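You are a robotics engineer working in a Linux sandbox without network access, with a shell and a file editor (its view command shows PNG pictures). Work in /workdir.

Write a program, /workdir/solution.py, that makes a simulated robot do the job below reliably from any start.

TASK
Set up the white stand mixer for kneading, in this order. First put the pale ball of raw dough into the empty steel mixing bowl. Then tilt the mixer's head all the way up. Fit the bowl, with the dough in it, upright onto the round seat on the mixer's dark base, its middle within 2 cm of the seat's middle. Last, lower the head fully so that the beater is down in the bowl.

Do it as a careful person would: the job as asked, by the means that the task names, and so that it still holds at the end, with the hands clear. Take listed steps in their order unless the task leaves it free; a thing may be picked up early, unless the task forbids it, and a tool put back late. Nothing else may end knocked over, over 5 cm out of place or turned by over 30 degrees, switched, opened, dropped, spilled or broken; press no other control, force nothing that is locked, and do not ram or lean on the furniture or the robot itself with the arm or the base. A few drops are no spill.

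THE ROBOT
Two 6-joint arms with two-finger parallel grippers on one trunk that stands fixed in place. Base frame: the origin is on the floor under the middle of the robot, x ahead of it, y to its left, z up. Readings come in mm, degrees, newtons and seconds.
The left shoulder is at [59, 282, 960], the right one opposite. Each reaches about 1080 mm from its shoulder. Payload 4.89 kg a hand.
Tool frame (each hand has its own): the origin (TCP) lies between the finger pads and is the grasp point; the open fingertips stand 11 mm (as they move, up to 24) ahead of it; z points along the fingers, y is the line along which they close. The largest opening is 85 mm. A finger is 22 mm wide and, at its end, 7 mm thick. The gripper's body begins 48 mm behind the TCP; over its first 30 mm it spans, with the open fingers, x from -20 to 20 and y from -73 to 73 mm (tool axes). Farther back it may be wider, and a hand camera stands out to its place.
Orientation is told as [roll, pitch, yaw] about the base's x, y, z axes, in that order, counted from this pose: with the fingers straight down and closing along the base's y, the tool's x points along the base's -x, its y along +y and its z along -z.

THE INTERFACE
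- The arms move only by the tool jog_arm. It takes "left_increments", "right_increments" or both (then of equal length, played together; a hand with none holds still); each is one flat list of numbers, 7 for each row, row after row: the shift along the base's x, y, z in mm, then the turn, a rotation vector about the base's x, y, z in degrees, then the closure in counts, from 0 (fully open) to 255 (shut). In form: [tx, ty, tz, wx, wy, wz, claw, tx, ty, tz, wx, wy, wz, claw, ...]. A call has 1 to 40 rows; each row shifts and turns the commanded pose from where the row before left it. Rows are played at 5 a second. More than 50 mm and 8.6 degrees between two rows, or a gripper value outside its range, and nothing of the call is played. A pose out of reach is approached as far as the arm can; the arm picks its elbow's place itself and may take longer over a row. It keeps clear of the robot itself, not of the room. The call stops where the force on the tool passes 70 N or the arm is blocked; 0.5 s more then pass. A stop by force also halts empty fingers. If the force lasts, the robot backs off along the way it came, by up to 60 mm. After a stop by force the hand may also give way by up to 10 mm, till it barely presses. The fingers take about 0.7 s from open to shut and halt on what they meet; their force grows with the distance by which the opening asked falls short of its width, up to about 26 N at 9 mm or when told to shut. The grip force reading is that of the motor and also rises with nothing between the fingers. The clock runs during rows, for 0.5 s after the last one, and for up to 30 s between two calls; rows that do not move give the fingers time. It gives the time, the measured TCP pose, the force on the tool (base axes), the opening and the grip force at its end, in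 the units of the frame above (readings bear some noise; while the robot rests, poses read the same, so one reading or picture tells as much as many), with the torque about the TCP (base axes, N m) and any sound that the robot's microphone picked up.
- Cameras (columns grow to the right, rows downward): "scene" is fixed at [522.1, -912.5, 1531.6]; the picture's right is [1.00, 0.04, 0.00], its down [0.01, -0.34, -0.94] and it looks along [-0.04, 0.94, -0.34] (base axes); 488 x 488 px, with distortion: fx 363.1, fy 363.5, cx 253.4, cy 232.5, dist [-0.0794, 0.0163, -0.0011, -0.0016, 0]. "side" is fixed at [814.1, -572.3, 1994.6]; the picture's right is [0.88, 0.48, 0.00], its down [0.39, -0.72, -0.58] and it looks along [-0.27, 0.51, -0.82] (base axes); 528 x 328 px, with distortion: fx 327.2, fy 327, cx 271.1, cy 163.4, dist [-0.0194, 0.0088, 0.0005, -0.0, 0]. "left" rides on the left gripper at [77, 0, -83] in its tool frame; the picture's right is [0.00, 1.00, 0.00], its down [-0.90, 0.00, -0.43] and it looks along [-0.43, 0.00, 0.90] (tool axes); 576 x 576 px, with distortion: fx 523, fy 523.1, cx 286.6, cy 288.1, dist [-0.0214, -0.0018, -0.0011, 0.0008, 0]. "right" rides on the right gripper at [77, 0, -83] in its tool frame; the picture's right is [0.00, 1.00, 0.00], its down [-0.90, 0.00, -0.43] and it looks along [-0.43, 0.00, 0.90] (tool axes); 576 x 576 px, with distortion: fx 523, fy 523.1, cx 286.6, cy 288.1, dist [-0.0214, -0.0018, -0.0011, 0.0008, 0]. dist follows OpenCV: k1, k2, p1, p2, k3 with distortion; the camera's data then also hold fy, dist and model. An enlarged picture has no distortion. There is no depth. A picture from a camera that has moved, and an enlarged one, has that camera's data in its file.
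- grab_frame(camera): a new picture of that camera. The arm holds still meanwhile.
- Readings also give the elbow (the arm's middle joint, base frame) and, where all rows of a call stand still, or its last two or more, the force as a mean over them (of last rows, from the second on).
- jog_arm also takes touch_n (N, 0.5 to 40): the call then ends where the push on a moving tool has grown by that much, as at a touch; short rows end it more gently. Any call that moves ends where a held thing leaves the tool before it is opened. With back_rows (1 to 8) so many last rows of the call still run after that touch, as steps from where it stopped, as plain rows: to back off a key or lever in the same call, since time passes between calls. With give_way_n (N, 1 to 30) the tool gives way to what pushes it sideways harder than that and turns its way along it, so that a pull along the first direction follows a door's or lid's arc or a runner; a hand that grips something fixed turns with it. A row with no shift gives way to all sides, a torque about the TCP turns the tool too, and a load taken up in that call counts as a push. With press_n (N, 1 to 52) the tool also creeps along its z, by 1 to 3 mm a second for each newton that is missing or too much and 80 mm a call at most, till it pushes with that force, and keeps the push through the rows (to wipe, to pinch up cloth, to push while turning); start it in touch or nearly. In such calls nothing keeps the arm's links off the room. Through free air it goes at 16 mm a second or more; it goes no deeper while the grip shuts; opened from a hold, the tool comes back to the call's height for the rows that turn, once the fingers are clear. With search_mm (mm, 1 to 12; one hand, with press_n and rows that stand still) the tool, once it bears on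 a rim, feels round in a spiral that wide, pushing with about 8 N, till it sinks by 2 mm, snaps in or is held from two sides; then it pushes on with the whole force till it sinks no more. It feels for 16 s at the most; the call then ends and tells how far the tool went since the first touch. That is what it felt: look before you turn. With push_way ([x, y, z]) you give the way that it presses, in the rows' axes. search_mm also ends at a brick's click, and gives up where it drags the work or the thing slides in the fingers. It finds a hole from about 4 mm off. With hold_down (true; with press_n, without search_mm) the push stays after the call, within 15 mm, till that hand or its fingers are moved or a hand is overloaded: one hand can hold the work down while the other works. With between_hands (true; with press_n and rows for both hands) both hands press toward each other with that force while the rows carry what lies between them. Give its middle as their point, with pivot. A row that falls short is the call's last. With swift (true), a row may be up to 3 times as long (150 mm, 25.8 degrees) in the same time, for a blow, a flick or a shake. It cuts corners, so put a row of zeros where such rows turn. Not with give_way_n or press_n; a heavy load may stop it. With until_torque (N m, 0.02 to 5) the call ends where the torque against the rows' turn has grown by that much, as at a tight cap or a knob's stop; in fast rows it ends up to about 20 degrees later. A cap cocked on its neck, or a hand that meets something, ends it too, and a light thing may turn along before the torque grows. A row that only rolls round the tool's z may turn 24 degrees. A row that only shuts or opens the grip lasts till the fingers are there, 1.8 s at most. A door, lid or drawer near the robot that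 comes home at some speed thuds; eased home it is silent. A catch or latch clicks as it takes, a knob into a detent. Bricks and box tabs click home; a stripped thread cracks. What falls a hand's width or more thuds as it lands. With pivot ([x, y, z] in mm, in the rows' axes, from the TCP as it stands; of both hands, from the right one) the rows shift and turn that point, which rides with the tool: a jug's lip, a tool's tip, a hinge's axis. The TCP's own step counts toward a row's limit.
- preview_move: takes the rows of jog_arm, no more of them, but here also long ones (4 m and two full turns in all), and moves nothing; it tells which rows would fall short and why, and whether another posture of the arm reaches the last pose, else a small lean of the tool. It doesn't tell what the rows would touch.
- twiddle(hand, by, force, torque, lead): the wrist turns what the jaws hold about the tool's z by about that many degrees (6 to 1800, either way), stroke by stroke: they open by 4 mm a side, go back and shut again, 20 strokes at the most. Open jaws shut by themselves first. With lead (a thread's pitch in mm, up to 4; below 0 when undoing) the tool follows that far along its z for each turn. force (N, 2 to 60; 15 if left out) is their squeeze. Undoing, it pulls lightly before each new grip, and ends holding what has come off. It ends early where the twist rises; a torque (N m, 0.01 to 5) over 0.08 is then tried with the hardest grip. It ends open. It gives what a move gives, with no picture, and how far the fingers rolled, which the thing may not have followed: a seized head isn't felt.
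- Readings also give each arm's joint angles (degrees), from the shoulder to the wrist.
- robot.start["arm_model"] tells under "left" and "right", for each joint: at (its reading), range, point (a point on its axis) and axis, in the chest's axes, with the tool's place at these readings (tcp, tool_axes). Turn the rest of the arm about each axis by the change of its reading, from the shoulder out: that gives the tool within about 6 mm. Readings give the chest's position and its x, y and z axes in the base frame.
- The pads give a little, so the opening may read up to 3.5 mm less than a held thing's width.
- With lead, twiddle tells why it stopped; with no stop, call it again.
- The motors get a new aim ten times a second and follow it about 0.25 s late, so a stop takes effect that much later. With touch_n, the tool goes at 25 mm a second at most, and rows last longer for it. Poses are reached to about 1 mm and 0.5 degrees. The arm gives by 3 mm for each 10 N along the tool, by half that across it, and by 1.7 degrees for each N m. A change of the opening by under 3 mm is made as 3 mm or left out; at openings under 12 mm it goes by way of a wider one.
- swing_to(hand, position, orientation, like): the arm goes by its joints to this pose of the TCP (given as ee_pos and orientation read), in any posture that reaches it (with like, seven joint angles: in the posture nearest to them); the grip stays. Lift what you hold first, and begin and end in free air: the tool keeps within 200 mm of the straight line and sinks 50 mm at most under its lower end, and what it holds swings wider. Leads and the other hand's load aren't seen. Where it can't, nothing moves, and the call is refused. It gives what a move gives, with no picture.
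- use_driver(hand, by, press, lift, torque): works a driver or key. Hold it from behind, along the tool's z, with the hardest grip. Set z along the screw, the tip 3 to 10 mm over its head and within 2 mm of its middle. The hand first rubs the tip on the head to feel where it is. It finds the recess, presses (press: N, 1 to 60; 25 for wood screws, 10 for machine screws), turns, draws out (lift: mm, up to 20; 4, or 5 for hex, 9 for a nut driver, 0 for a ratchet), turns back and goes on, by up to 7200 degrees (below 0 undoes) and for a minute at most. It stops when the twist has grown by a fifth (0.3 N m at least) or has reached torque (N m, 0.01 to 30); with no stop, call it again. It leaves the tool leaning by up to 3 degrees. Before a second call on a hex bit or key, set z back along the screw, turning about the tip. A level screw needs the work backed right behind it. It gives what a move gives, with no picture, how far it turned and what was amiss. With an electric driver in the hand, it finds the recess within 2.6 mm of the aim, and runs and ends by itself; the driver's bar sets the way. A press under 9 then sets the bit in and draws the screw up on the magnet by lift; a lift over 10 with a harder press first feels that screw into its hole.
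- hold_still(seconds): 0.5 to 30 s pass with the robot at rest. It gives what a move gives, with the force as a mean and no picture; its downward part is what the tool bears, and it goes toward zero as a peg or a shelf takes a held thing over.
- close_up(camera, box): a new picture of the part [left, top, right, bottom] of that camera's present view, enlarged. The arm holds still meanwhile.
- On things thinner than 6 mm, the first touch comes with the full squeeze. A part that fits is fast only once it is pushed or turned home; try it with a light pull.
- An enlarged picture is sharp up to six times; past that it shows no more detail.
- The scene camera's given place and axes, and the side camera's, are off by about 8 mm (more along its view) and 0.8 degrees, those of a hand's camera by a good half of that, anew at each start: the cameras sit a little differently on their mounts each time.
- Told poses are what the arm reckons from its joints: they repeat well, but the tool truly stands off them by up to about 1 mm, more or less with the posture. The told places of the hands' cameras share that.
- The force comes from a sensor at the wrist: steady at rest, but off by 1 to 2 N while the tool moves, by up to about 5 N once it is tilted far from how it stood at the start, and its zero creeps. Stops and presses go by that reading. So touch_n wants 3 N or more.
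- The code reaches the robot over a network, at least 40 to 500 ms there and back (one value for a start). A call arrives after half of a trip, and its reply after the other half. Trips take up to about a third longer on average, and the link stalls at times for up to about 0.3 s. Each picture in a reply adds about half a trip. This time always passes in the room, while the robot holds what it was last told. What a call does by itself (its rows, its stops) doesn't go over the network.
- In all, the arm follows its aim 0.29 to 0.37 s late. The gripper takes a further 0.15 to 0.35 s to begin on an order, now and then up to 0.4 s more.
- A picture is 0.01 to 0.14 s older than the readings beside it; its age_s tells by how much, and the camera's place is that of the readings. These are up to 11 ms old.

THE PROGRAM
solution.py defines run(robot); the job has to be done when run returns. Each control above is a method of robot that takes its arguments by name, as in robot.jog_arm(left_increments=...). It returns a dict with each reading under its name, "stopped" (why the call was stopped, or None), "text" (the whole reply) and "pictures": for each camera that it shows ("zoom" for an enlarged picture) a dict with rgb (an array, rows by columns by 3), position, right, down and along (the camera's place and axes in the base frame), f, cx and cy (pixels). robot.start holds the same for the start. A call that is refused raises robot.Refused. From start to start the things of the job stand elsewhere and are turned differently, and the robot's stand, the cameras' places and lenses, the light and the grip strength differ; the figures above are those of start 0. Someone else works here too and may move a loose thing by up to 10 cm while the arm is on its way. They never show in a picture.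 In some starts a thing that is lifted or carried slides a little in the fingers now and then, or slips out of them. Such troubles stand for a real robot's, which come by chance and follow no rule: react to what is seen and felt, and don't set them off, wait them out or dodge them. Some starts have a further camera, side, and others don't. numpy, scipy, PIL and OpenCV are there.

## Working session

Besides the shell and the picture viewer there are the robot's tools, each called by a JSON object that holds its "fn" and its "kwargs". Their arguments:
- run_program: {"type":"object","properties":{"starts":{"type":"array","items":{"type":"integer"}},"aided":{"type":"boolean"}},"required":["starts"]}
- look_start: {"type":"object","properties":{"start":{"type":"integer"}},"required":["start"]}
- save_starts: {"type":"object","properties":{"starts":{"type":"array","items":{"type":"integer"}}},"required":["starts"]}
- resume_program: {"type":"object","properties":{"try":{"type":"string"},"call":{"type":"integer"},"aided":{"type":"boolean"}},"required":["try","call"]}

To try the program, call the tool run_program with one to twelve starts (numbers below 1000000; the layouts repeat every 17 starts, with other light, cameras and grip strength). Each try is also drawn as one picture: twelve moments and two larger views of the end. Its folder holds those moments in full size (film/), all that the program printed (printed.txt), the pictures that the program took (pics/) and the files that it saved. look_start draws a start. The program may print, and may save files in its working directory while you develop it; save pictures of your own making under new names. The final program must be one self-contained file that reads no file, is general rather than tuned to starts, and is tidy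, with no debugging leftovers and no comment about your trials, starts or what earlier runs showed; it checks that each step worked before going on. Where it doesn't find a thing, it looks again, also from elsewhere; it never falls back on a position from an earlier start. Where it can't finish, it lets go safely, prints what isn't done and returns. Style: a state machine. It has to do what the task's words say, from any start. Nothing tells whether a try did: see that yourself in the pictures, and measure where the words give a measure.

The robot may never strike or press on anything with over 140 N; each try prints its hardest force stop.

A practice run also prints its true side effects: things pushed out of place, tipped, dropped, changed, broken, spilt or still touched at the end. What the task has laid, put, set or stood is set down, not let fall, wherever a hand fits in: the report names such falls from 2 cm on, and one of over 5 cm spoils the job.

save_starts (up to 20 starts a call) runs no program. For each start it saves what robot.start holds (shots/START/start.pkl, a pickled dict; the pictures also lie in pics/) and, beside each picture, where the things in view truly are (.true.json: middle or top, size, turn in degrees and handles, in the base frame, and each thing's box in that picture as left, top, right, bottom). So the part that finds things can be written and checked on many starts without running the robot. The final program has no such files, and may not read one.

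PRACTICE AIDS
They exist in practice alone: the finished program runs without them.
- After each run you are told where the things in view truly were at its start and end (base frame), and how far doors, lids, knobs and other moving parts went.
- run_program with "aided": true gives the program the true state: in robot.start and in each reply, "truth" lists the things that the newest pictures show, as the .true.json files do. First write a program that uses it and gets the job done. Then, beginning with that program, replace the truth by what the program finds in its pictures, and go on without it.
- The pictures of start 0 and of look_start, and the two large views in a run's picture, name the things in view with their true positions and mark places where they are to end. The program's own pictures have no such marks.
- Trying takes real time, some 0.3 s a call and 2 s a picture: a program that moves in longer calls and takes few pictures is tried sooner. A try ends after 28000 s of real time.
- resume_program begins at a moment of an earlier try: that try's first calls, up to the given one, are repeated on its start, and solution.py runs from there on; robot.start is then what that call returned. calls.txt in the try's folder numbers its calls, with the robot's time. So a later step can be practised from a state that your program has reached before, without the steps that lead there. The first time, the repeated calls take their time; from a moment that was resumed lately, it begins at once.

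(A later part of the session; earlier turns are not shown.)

View /tmp/a.png

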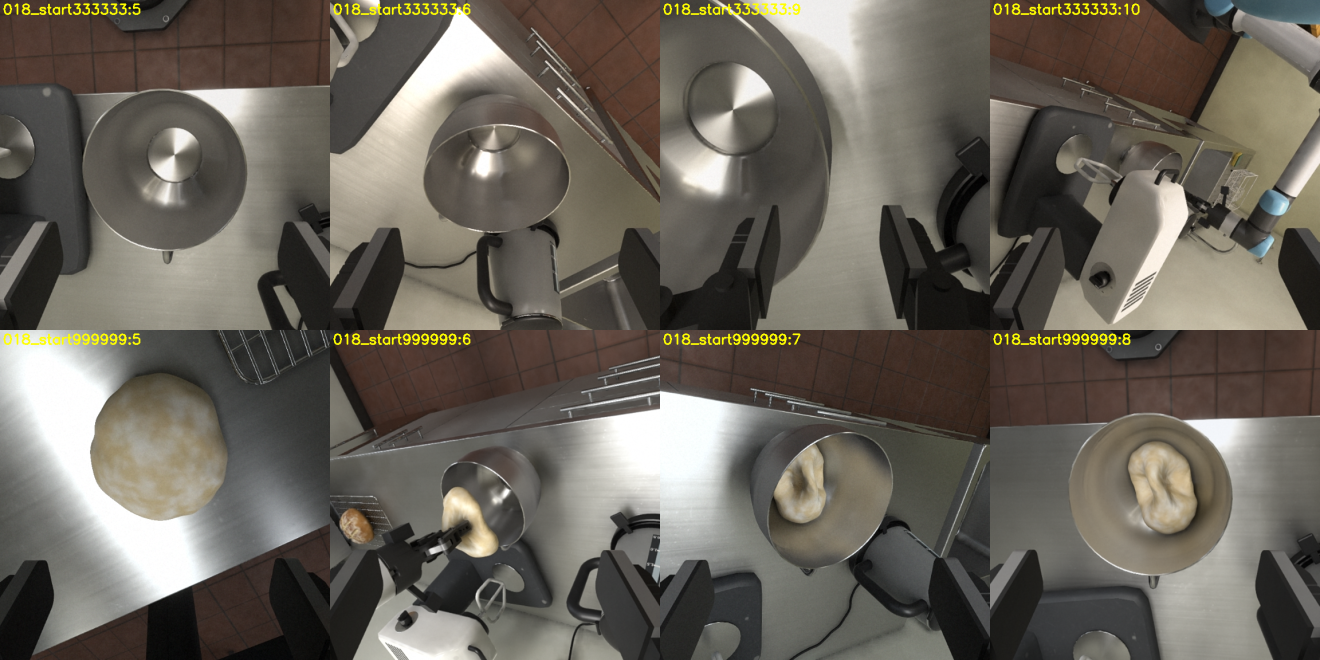

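```bash
cd /workdir && wc -l src/*.py && cat src/h_job.py
```

```text
  142 src/a_geom.py
  162 src/b_plan.py
  372 src/c_ways.py
   68 src/d_view.py
  203 src/e1_fit.py
  256 src/e2_find.py
  162 src/f_body.py
  184 src/g_scene.py
  360 src/h_job.py
 1909 total


# ---------------------------------------------------------------- the job

BAR_RADIUS = float(np.linalg.norm(GRIP_BAR - HINGE))
BAR_RISE = math.degrees(math.asin((GRIP_BAR - HINGE)[2] / BAR_RADIUS))
UP, DOWN = +1, -1

# Pushed harder than this at its upper stop, the mixer would tip; at the lower one the dough has to yield.
STOP_PUSH = {UP: 8.0, DOWN: 20.0}
STALLED = 0.1
TILT_WITHIN = 2.5

# The beater drags the bowl back a little as it comes down, so the bowl is set ahead of the seat's middle.
SEAT_AIM = SEAT + 3 * X
WELL_SEATED, SEATED = 11.0, 16.0

# A load is stopped at this push, and a thing that is seen this far from its place has been moved.
BUMP, MOVED = 12.0, 20.0
LEAST_WEIGHT = 1.5

MAX_STEPS, MAX_TROUBLES = 60, 10


@dataclass
class Load:
    """Something that a hand has taken up: the opening that frees it, tool poses over firm ground, its weight."""
    hand: str
    gap: float
    rests: list
    weight: float = 0.0


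class Job:
    """The state machine: each state does one step, checks it, and names the next state."""

    def __init__(self, robot):
        self.robot = robot
        self.body = Body(robot)
        self.scene = Scene(self.body)
        self.load = None
        self.seatings = 0
        self.margins = [ROOMY]
        self.grip, self.shunned = None, set()

    @property
    def room(self):
        return self.scene.room

    @property
    def mixer(self):
        return self.room.mixer

    @property
    def bowl(self):
        return self.room.bowl

    def run(self):
        state, troubles = "survey", 0
        for _ in range(MAX_STEPS):
            note("STATE", state, self.body.readings["time"])
            self.grip = None
            try:
                state = getattr(self, state)()
            except (Trouble, self.robot.Refused) as trouble:
                print(f"{state}: {trouble}")
                note("TROUBLE", str(trouble)[:200], self.body.readings["time"])
                troubles += 1
                self.shunned.add(self.grip)
                self.let_go()
                state = "survey"
            if state == "done":
                print("Done: the dough is in the bowl, the bowl on its seat and the head down.")
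                return
            if troubles == MAX_TROUBLES:
                break
        print("Not done:", ", ".join(self.steps_left()) or "checking the result")

    def steps_left(self):
        """The steps that are still to do, in their order, by what was last seen."""
        if not self.scene.dough_in_bowl:
            return ["put_dough", "raise_head", "seat_bowl", "lower_head"]
        if self.scene.off_seat() > SEATED:
            return ["raise_head"] * int(self.mixer.tilt < HEAD_UP - TILT_WITHIN) + ["seat_bowl", "lower_head"]
        return ["lower_head"] * int(self.mixer.tilt > TILT_WITHIN)

    def next_step(self):
        return (self.steps_left() + ["done"])[0]

    # -- states

    def survey(self):
        self.scene.survey()
        return self.next_step()

    def put_dough(self):
        plan = first_found(plan_dough_move(self.body.arms, self.room, self.scene.dough, self.shunned, margin)
                           for margin in self.margins)
        if plan is None:
            return "make_room"
        self.grip, entry = plan
        note(self.grip)
        self.scene.park(other(self.grip.hand), self.bowl.foot + 100 * Z)
        if not self.pick_dough(self.grip):
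            return "put_dough"
        self.bring_dough(self.grip.hand, entry)
        self.scene.look_at_bowl()
        if not self.scene.dough_in_bowl:
            raise Trouble("the dough is not seen in the bowl")
        return self.next_step()

    def make_room(self):
        """Set the bowl where a hand with the dough can reach into it."""
        self.margins = [ROOMY, TIGHT]
        self.scene.look_at_bowl(with_ear=True)
        plan = plan_room_making(self.body.arms, self.room, self.scene.dough, self.shunned)
        if plan is None:
            raise Trouble("there is no way to bring the dough into the bowl")
        self.carry_bowl(*plan)
        return "survey"

    def raise_head(self):
        self.scene.look_at_mixer()
        self.swing_head(UP)
        self.scene.look_at_mixer()
        if self.mixer.tilt < HEAD_UP - TILT_WITHIN:
            raise Trouble(f"the head is seen at {self.mixer.tilt:.0f} degrees only")
        return "seat_bowl"

    def seat_bowl(self):
        if self.scene.off_seat() > 3 * SEATED:
            self.scene.look_at_bowl(with_ear=True)
        plan = plan_bowl_move(self.body.arms, self.room, self.mixer.place(SEAT_AIM), self.shunned,
                              lambda goal: ear_clears_column(self.mixer, goal))
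        if plan is None:
            raise Trouble("there is no way to bring the bowl to the seat")
        self.carry_bowl(*plan)
        self.seatings += 1
        self.scene.look_at_mixer(with_bowl=True)
        note("bowl off", self.mixer.local(self.bowl.foot) - SEAT)
        if self.scene.off_seat() > WELL_SEATED and self.seatings < 3:
            return "seat_bowl"
        return self.next_step()

    def lower_head(self):
        self.swing_head(DOWN)
        self.scene.look_at_mixer(with_bowl=True)
        note("bowl off", self.mixer.local(self.bowl.foot) - SEAT)
        if self.mixer.tilt > TILT_WITHIN:
            raise Trouble(f"the head is still seen at {self.mixer.tilt:.0f} degrees")
        return self.next_step()

    # -- the dough

    def pick_dough(self, grip):
        """Pinch the dough and lift it. Returns False, with nothing touched, if it is seen to have moved."""
        body, scene, hand = self.body, self.scene, grip.hand
        body.set_gap(hand, OPEN)
        if not body.travel(hand, self.room, backed(grip.pose(scene.dough.place), 150)):
            raise Trouble("there is no way to the dough")
        if scene.follow_dough(hand) > MOVED:
            return False
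        hold = grip.pose(scene.dough.place)
        if not body.travel(hand, self.room, backed(hold, 50)):
            raise Trouble("there is no way down to the dough")
        empty = body.resting_force(hand)
        body.feel(hand, hold, 22)
        self.take(PINCH, Load(hand, GAP_DOUGH, [hold]))
        body.move(hand, [backed(hold, 30), raised(hold, DOUGH_LIFT)], GENTLE)
        self.weigh(empty, "dough")
        return True

    def bring_dough(self, hand, entry):
        """Carry the dough to the bowl and lay it on the bowl's bottom."""
        body, scene, arm = self.body, self.scene, self.body.arms[hand]
        end = dough_entry(self.bowl, entry)[0], entry
        way = first_found(plan_dough_carry(arm, self.room, body.aim[hand], end, margin)
                          for margin in (ROOMY, TIGHT, BEGUN))
        if way is None or not body.can_follow(hand, way[1:]):
            raise Trouble("there is no way to carry the dough to the bowl")
        body.move(hand, way[1:])
        for _ in range(3):
            if scene.follow_bowl([scene.shoot(other(hand))], other(hand)) < UNMOVED:
                break
            entries, gaps = plan_dough_entry(arm, self.room, self.bowl)
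            entry = entries[0]
            end = dough_entry(self.bowl, entry)[0], entry
            if gaps[0] < TIGHT or not body.travel(hand, self.room, end, DOUGH_HELD):
                raise Trouble("the bowl has been moved out of reach")
        if not body.holds(hand):
            raise Trouble("the dough has left the fingers")
        above, mouth, bottom = ((place, entry) for place in dough_entry(self.bowl, entry))
        body.move(hand, [above, mouth], GENTLE, touch_n=BUMP)
        self.set_down(raised(bottom, -10))
        note("dough down", body.pose(hand)[0], body.force(hand))
        if body.holds(hand) and body.pose(hand)[0][2] > bottom[0][2] + 45:
            raise Trouble("the dough does not get down to the bowl's bottom")
        self.release()
        body.move(hand, [mouth, above], GENTLE)

    # -- the head

    def swing_head(self, way):
        """Take the head by its bar and bring it to its upper or lower stop."""
        body, scene = self.body, self.scene
        for grip in [grip for grip in plan_bar_grips(body.arms, self.room) if grip not in self.shunned][:12]:
            self.grip, hand = grip, grip.hand
            scene.park(other(hand), self.mixer.place(150 * Z))
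            body.set_gap(hand, GAP_BAR)
            if body.travel(hand, self.room, backed(grip.pose(self.mixer), 90)):
                break
        else:
            raise Trouble("no hand can reach the head's bar")
        note(grip)
        views = [scene.shoot(h) for h in HANDS]
        scene.check_mixer(views)
        if way == DOWN and scene.follow_bowl(views, other(hand)) > 1.5 * MOVED:
            raise Trouble("the bowl has been moved off its seat")
        hold = grip.pose(self.mixer)
        body.move(hand, [backed(hold, 45)])
        empty = body.resting_force(hand)
        if body.feel(hand, hold, 6):
            body.move(hand, [backed(body.aim[hand], 4)], SLOW)
        body.set_gap(hand, 0)
        if not 6 < body.gap(hand) < 22:
            raise Trouble("the fingers did not close on the head's bar")
        self.follow_arc(grip, way, empty)
        body.set_gap(hand, GAP_BAR)
        body.move(hand, [backed(body.aim[hand], 30), backed(body.aim[hand], 90)], GENTLE)

    def follow_arc(self, grip, way, empty):
        """Lead the bar round the hinge in small steps, yielding across the arc, until the stop is felt."""
        body, hand = self.body, grip.hand
        pushes, firm, last_left = [], 0, math.inf
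        for _ in range(120):
            bar = body.pose(hand)[0] - grip.pose(self.mixer)[0] + self.mixer.place(GRIP_BAR, head=True)
            rise = math.asin(np.clip((bar[2] - TOP - HINGE[2]) / BAR_RADIUS, -1, 1))
            tilt = math.degrees(rise) - BAR_RISE
            self.scene.know(mixer=replace(self.mixer, tilt=float(np.clip(tilt, 0, HEAD_UP))))
            if body.gap(hand) < 5:
                raise Trouble("the bar has left the fingers")
            outward = math.cos(rise) * self.mixer.forward + math.sin(rise) * Z
            onward = way * np.cross(outward, self.mixer.sideways)
            force = body.force(hand) - empty
            push, left = -force @ onward, HEAD_UP - tilt if way == UP else tilt
            note("  tilt %.1f push %.1f out %.1f side %.1f gap %.1f" % (tilt, push, force @ outward, force @ self.mixer.sideways, body.gap(hand)))
            resisted = push > min(pushes[-8:], default=0) + STOP_PUSH[way] or last_left - left < STALLED
            firm, last_left = firm + 1 if left < 3.5 and resisted else 0, left
            if firm == 2 or left < -2.5 or push > 48:
                break
            pushes.append(push)
            step = 9.0 if left > 5.5 and push < 30 else 2.5
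            shift = (step * onward + np.clip(force @ outward / 6, -4, 4) * outward
                     + np.clip(force @ self.mixer.sideways / 10, -2, 2) * self.mixer.sideways)
            ahead = replace(self.mixer, tilt=self.mixer.tilt + way * math.degrees(step / BAR_RADIUS))
            body.play(hand, densify([body.aim[hand], (body.aim[hand][0] + shift, grip.pose(ahead)[1])], 3.5)[1:])
        body.ease_off(hand, empty)
        if left > 5:
            raise Trouble(f"the head is stuck at {tilt:.0f} degrees")

    # -- the bowl

    def carry_bowl(self, grip, stations):
        """Pinch the bowl's rim, take it along the stations and set it down at the last."""
        body, scene, hand = self.body, self.scene, grip.hand
        self.grip = grip
        note(grip, stations[-1])
        scene.park(other(hand), (stations[0].foot + stations[-1].foot) / 2 + 100 * Z)
        body.set_gap(hand, GAP_RIM)
        if not body.travel(hand, self.room, backed(grip.pose(self.bowl), 80)):
            raise Trouble("there is no way to the bowl's rim")
        views = [scene.shoot(h) for h in HANDS]
        scene.check_mixer(views)
        if scene.follow_bowl(views, other(hand)) > MOVED:
            raise Trouble("the bowl has been moved")
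        hold, way = grip.pose(self.bowl), [grip.pose(station) for station in stations[2:-1]]
        if not body.can_follow(hand, [hold, *way]):
            raise Trouble("the arm could not carry the bowl in this grip")
        body.move(hand, [backed(hold, 50)])
        empty = body.resting_force(hand)
        if body.feel(hand, hold, 6):
            raise Trouble("a finger has met the bowl's rim")
        rests = [grip.pose(station) for station in stations if stands_firm(self.room, station)]
        self.take(0, Load(hand, GAP_RIM, [hold, *rests]))
        if not 2 < body.gap(hand) < 16:
            raise Trouble("the fingers did not close on the bowl's rim")
        body.move(hand, [raised(hold, stations[1].z - stations[0].z)], SLOW)
        self.weigh(empty, "bowl")
        body.move(hand, way, GENTLE, touch_n=BUMP)
        if not body.holds(hand):
            raise Trouble("the bowl has left the fingers")
        scene.know(bowl=stations[-2])
        scene.check_mixer([scene.shoot(other(hand))])
        if not self.set_down(raised(grip.pose(stations[-1]), -15)):
            raise Trouble("the bowl finds nothing to stand on")
        self.release()
        scene.know(bowl=stations[-1])
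        body.move(hand, [backed(body.aim[hand], 65)], GENTLE)

    # -- holding and letting go

    def take(self, gap, load):
        self.load = load
        self.body.set_gap(load.hand, gap)
        self.body.trail[load.hand] = []
        self.body.resting_force(load.hand)

    def weigh(self, empty, name):
        hand = self.load.hand
        self.load.weight = (empty - self.body.resting_force(hand))[2]
        note(name, "weight", self.load.weight, self.body.gap(hand), self.body.readings[hand + "_grip_force"], self.body.readings[hand + "_ft_torque"])
        if self.load.weight < LEAST_WEIGHT or not self.body.holds(hand):
            raise Trouble(f"the {name} did not come up with the fingers")

    def set_down(self, lowest):
        """Lower the load towards a pose until its weight is off the hand. Returns whether it is."""
        body, hand = self.body, self.load.hand
        relieved = body.resting_force(hand)[2] + self.load.weight - 1
        for _ in range(3):
            if body.aim[hand][0][2] < lowest[0][2] + 1 or not body.feel(hand, lowest, 4):
                break
            for _ in range(12):
                if body.force(hand)[2] > relieved or not body.holds(hand):
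                    note("  set down", _, body.pose(hand)[0], body.force(hand), body.readings[hand + "_ft_torque"], body.gap(hand))
                    return True
                body.play(hand, [raised(body.aim[hand], -1.5)])
        return False

    def put_back(self):
        """Take the load back along its way until it is over firm ground, and set it down there."""
        body, hand = self.body, self.load.hand
        way_back = []
        for pose in reversed(body.trail[hand]):
            way_back.append(pose)
            if any(np.linalg.norm((pose[0] - rest[0])[:2]) < 12 for rest in self.load.rests):
                break
        if len(way_back) > 1:
            body.play(hand, paced([body.aim[hand], *way_back], GENTLE)[1:])
        self.set_down(raised(body.aim[hand], self.load.rests[0][0][2] - body.aim[hand][0][2] - SEAT[2] - 10))

    def release(self):
        self.body.set_gap(self.load.hand, self.load.gap)
        self.load = None

    def let_go(self):
        """After a trouble: set a load down, open the hands and draw them back."""
        body = self.body
        if self.load and self.load.weight > LEAST_WEIGHT and body.holds(self.load.hand):
            self.put_back()
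        if self.load:
            self.release()
        for hand in HANDS:
            if body.closure[hand] > counts(GAP_RIM):
                body.set_gap(hand, GAP_RIM)
            if body.closure[hand] > counts(OPEN) or body.clearance(hand, self.room) < 30:
                body.feel(hand, backed(body.aim[hand], 70), 10)


def run(robot):
    Job(robot).run()
```

```bash
cd /workdir && cat src/g_scene.py
```

```text
# ---------------------------------------------------------------- looking

UNSEEN_ROOM = Room(edge=500.0, posts=((5540.0, 0.0, 5000.0, 1300.0),))

# Rounds of the left camera's place, target and spin for a survey; the right camera's are mirrored.
SURVEY_ROUNDS = ((((400, 300, 1530), (720, 330, 930), 0), ((400, 330, 1540), (830, 30, 1020), 30)),
                 (((420, 190, 1590), (740, 60, 930), 0), ((420, 520, 1520), (860, 330, 950), 20)),
                 (((330, 220, 1440), (900, 120, 1000), 0), ((380, 420, 1560), (620, 120, 920), 45)))

# Rounds of the left and right camera's side, rise and distance as seen from a thing.
MIXER_STANCES = (((135, 35, 620), (215, 35, 620)), ((165, 25, 560), (245, 45, 620)))
BOWL_STANCES = (((130, 86, 400), (240, 50, 440)), ((100, 55, 420), (200, 80, 420)), ((170, 50, 450), (270, 60, 450)))
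DOUGH_STANCES = ((180, 70, 380), (250, 60, 420), (120, 60, 420))

# A thing that is seen this near to its place still stands there.
UNMOVED = 12.0


class Scene:
    """What the robot knows of the things on the counter, and its ways of looking at them."""

    def __init__(self, body):
        self.body = body
        self.cameras = Cameras()
        self.room = UNSEEN_ROOM
        self.dough = None
        self.dough_in_bowl = False

    def know(self, **things):
        self.room = replace(self.room, **things)

    def off_seat(self):
        return np.linalg.norm((self.room.bowl.foot - self.room.mixer.place(SEAT))[:2])

    def shoot(self, hand):
        return View(self.body.picture(hand), hand, self.body.gap(hand), self.body.balls(other(hand)),
                    self.cameras.mounts[HANDS.index(hand)])

    def aim_camera(self, hand, target, side, rise, distance):
        """Bring a hand's camera as near as may be to a stance, aimed at a target. Returns whether it got there."""
        options = sorted(itertools.product(range(-90, 91, 15), (0, -10, 10, -20, 20, -30), (0, -60, 60, 130, 200),
                                           (0, -35, 35, -90, 90, -135, 135)),
                         key=lambda o: (abs(o[0]) * math.cos(math.radians(rise)) + 1.5 * abs(o[1])
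                                        + 0.2 * abs(o[2]) + 0.25 * abs(o[3])))[:1200]
        poses = []
        for more_side, more_rise, farther, spin in options:
            up = math.radians(min(rise + more_rise, 88))
            place = target + (distance + farther) * (math.cos(up) * heading(side + more_side) + math.sin(up) * Z)
            poses.append(camera_pose(place, target, spin))
        arm = self.body.arms[hand]
        q = postures(arm, poses)
        good = (self.body.room_for(hand, self.room).clearance(arm, q, gripper(OPEN)) > 45) & (arm.slack(q) > 8)
        self.body.set_gap(hand, OPEN)
        return any(self.body.travel(hand, self.room, poses[index]) for index in np.flatnonzero(good)[:60:10])

    def rounds_of_views(self, target, stances):
        """More and more pictures of a target, two at a time; the hand that is farther out moves first."""
        views = []
        for pair in stances:
            for hand in sorted(HANDS, key=lambda h: -self.body.pose(h)[0][0]):
                if self.aim_camera(hand, target, *pair[HANDS.index(hand)]):
                    views.append(self.shoot(hand))
            if views:
                yield views

    def park(self, hand, target):
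        """Take a hand out of the other's way, its camera on a target."""
        place = np.array([370.0, 590.0, 1440.0]) * self.body.arms[hand].mirror
        self.body.set_gap(hand, OPEN)
        if not any(self.body.travel(hand, self.room, camera_pose(place, target, spin)) for spin in (0, 30, -30)):
            raise Trouble(f"the {hand} hand has no way back")

    def settle(self, views, *finds):
        self.room = fit(views, self.room, (12, 9, 7, 5, 4, 4), finds, self.cameras)
        self.cameras.accept()
        note("settled", self.room, self.cameras.mounts)

    def survey(self):
        """Find everything anew."""
        views = []
        for stances in SURVEY_ROUNDS:
            for hand in sorted(HANDS, key=lambda h: -self.body.pose(h)[0][0]):
                mirror = self.body.arms[hand].mirror
                self.body.set_gap(hand, OPEN)
                for place, target, spin in stances:
                    pose = camera_pose(place * mirror, target * mirror, spin * mirror[1])
                    if self.body.travel(hand, self.room, pose):
                        views.append(self.shoot(hand))
            missing = self.read_survey(views)
            if missing == "dough":
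                self.look_at_bowl()
            if not missing or missing == "dough" and self.dough_in_bowl:
                return
        raise Trouble(f"the {missing} is not seen")

    def read_survey(self, views):
        """Take in what the views of a survey show. Returns the first thing that they lack, or None."""
        edge = find_edge(views) if self.room is UNSEEN_ROOM else self.room.edge
        if edge is None:
            return "counter"
        mixer = find_mixer(views, replace(self.room, edge=edge))
        if mixer is None:
            return "mixer"
        bowl = find_bowl(views, replace(self.room, edge=edge, mixer=mixer), near=False)
        if bowl is None:
            return "bowl"
        unmoved = self.room.bowl and np.linalg.norm(bowl.foot - self.room.bowl.foot) < 25
        self.room = Room(edge, mixer, bowl)
        self.settle(views, mixer_outline, rim_outline)
        self.know(posts=find_posts(views, self.room))
        if not unmoved:
            self.know(bowl=replace(self.room.bowl, ear=find_ear(views, self.room)[0]))
        self.dough = find_dough(views, self.room)
        self.dough_in_bowl = bowl_yellowness(views, self.room) > DOUGH_TINT or (self.dough_in_bowl and not self.dough)
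        note("survey", self.room, self.dough, self.dough_in_bowl)
        return None if self.dough or self.dough_in_bowl else "dough"

    def look_at_mixer(self, with_bowl=False):
        """Find the mixer and its head's tilt anew, and, if asked, the bowl on it."""
        mixer = self.room.mixer
        for views in self.rounds_of_views(mixer.place(np.array([40, 0, 170 + 1.2 * mixer.tilt])), MIXER_STANCES):
            mixer = find_mixer(views, self.room)
            bowl = mixer and find_bowl(views, replace(self.room, mixer=mixer)) if with_bowl else self.room.bowl
            if mixer and bowl:
                self.know(mixer=mixer, bowl=bowl)
                self.settle(views, *(mixer_outline, rim_outline)[:1 + with_bowl])
                return
        raise Trouble("the mixer or its bowl is not seen")

    def look_at_bowl(self, with_ear=False):
        """Find the bowl anew from above, see whether the dough is in it and, if asked, where its ear is."""
        seen = False
        for views in self.rounds_of_views(self.room.bowl.foot + 110 * Z, BOWL_STANCES):
            bowl = find_bowl(views, self.room)
            if bowl:
                seen = True
                self.know(bowl=bowl)
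                self.settle(views, rim_outline)
                self.dough_in_bowl = bowl_yellowness(views, self.room) > DOUGH_TINT
                ear, sure = find_ear(views, self.room)
                note("ear", ear, sure, "yellow", bowl_yellowness(views, self.room) * 100)
                if sure or with_ear:
                    self.know(bowl=replace(self.room.bowl, ear=ear))
                if sure or not with_ear:
                    return
        if not seen:
            raise Trouble("the bowl is not seen")

    def check_mixer(self, views):
        """Make sure that the views do not show the mixer somewhere else than it is thought to be."""
        before, now = self.room.mixer, find_mixer(views, self.room)
        note("check mixer", now and np.array(astuple(now)) - astuple(before))
        if now and max(np.linalg.norm(now.place(spot) - before.place(spot)) for spot in (SEAT, HINGE)) > 16:
            self.know(mixer=now)
            raise Trouble("the mixer has been moved")

    def follow_bowl(self, views, hand):
        """Find the bowl in the views and, if they leave a doubt, with a free hand. Returns how far it has moved."""
        before, bowl = self.room.bowl, find_bowl(views, self.room)
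        for pair in BOWL_STANCES[1:]:
            if bowl and (len(views) > 1 or np.linalg.norm(bowl.foot - before.foot) < UNMOVED):
                break
            if self.aim_camera(hand, before.foot + 110 * Z, *pair[HANDS.index(hand)]):
                views = [*views, self.shoot(hand)]
                bowl = find_bowl(views, self.room)
        if not bowl:
            raise Trouble("the bowl is not seen")
        self.know(bowl=bowl)
        note("follow bowl", self.room, bowl.foot - before.foot)
        return np.linalg.norm(bowl.foot - before.foot)

    def follow_dough(self, hand):
        """Find the dough from where a hand is, or else from elsewhere. Returns how far it has moved."""
        before, dough = self.dough, find_dough([self.shoot(hand)], self.room)
        for stance in DOUGH_STANCES:
            if not dough and self.aim_camera(hand, before.place, *stance):
                dough = find_dough([self.shoot(hand)], self.room)
        if not dough:
            raise Trouble("the dough is not seen")
        self.dough = dough
        note("follow dough", dough, dough.place - before.place)
        return np.linalg.norm(dough.place - before.place)
```

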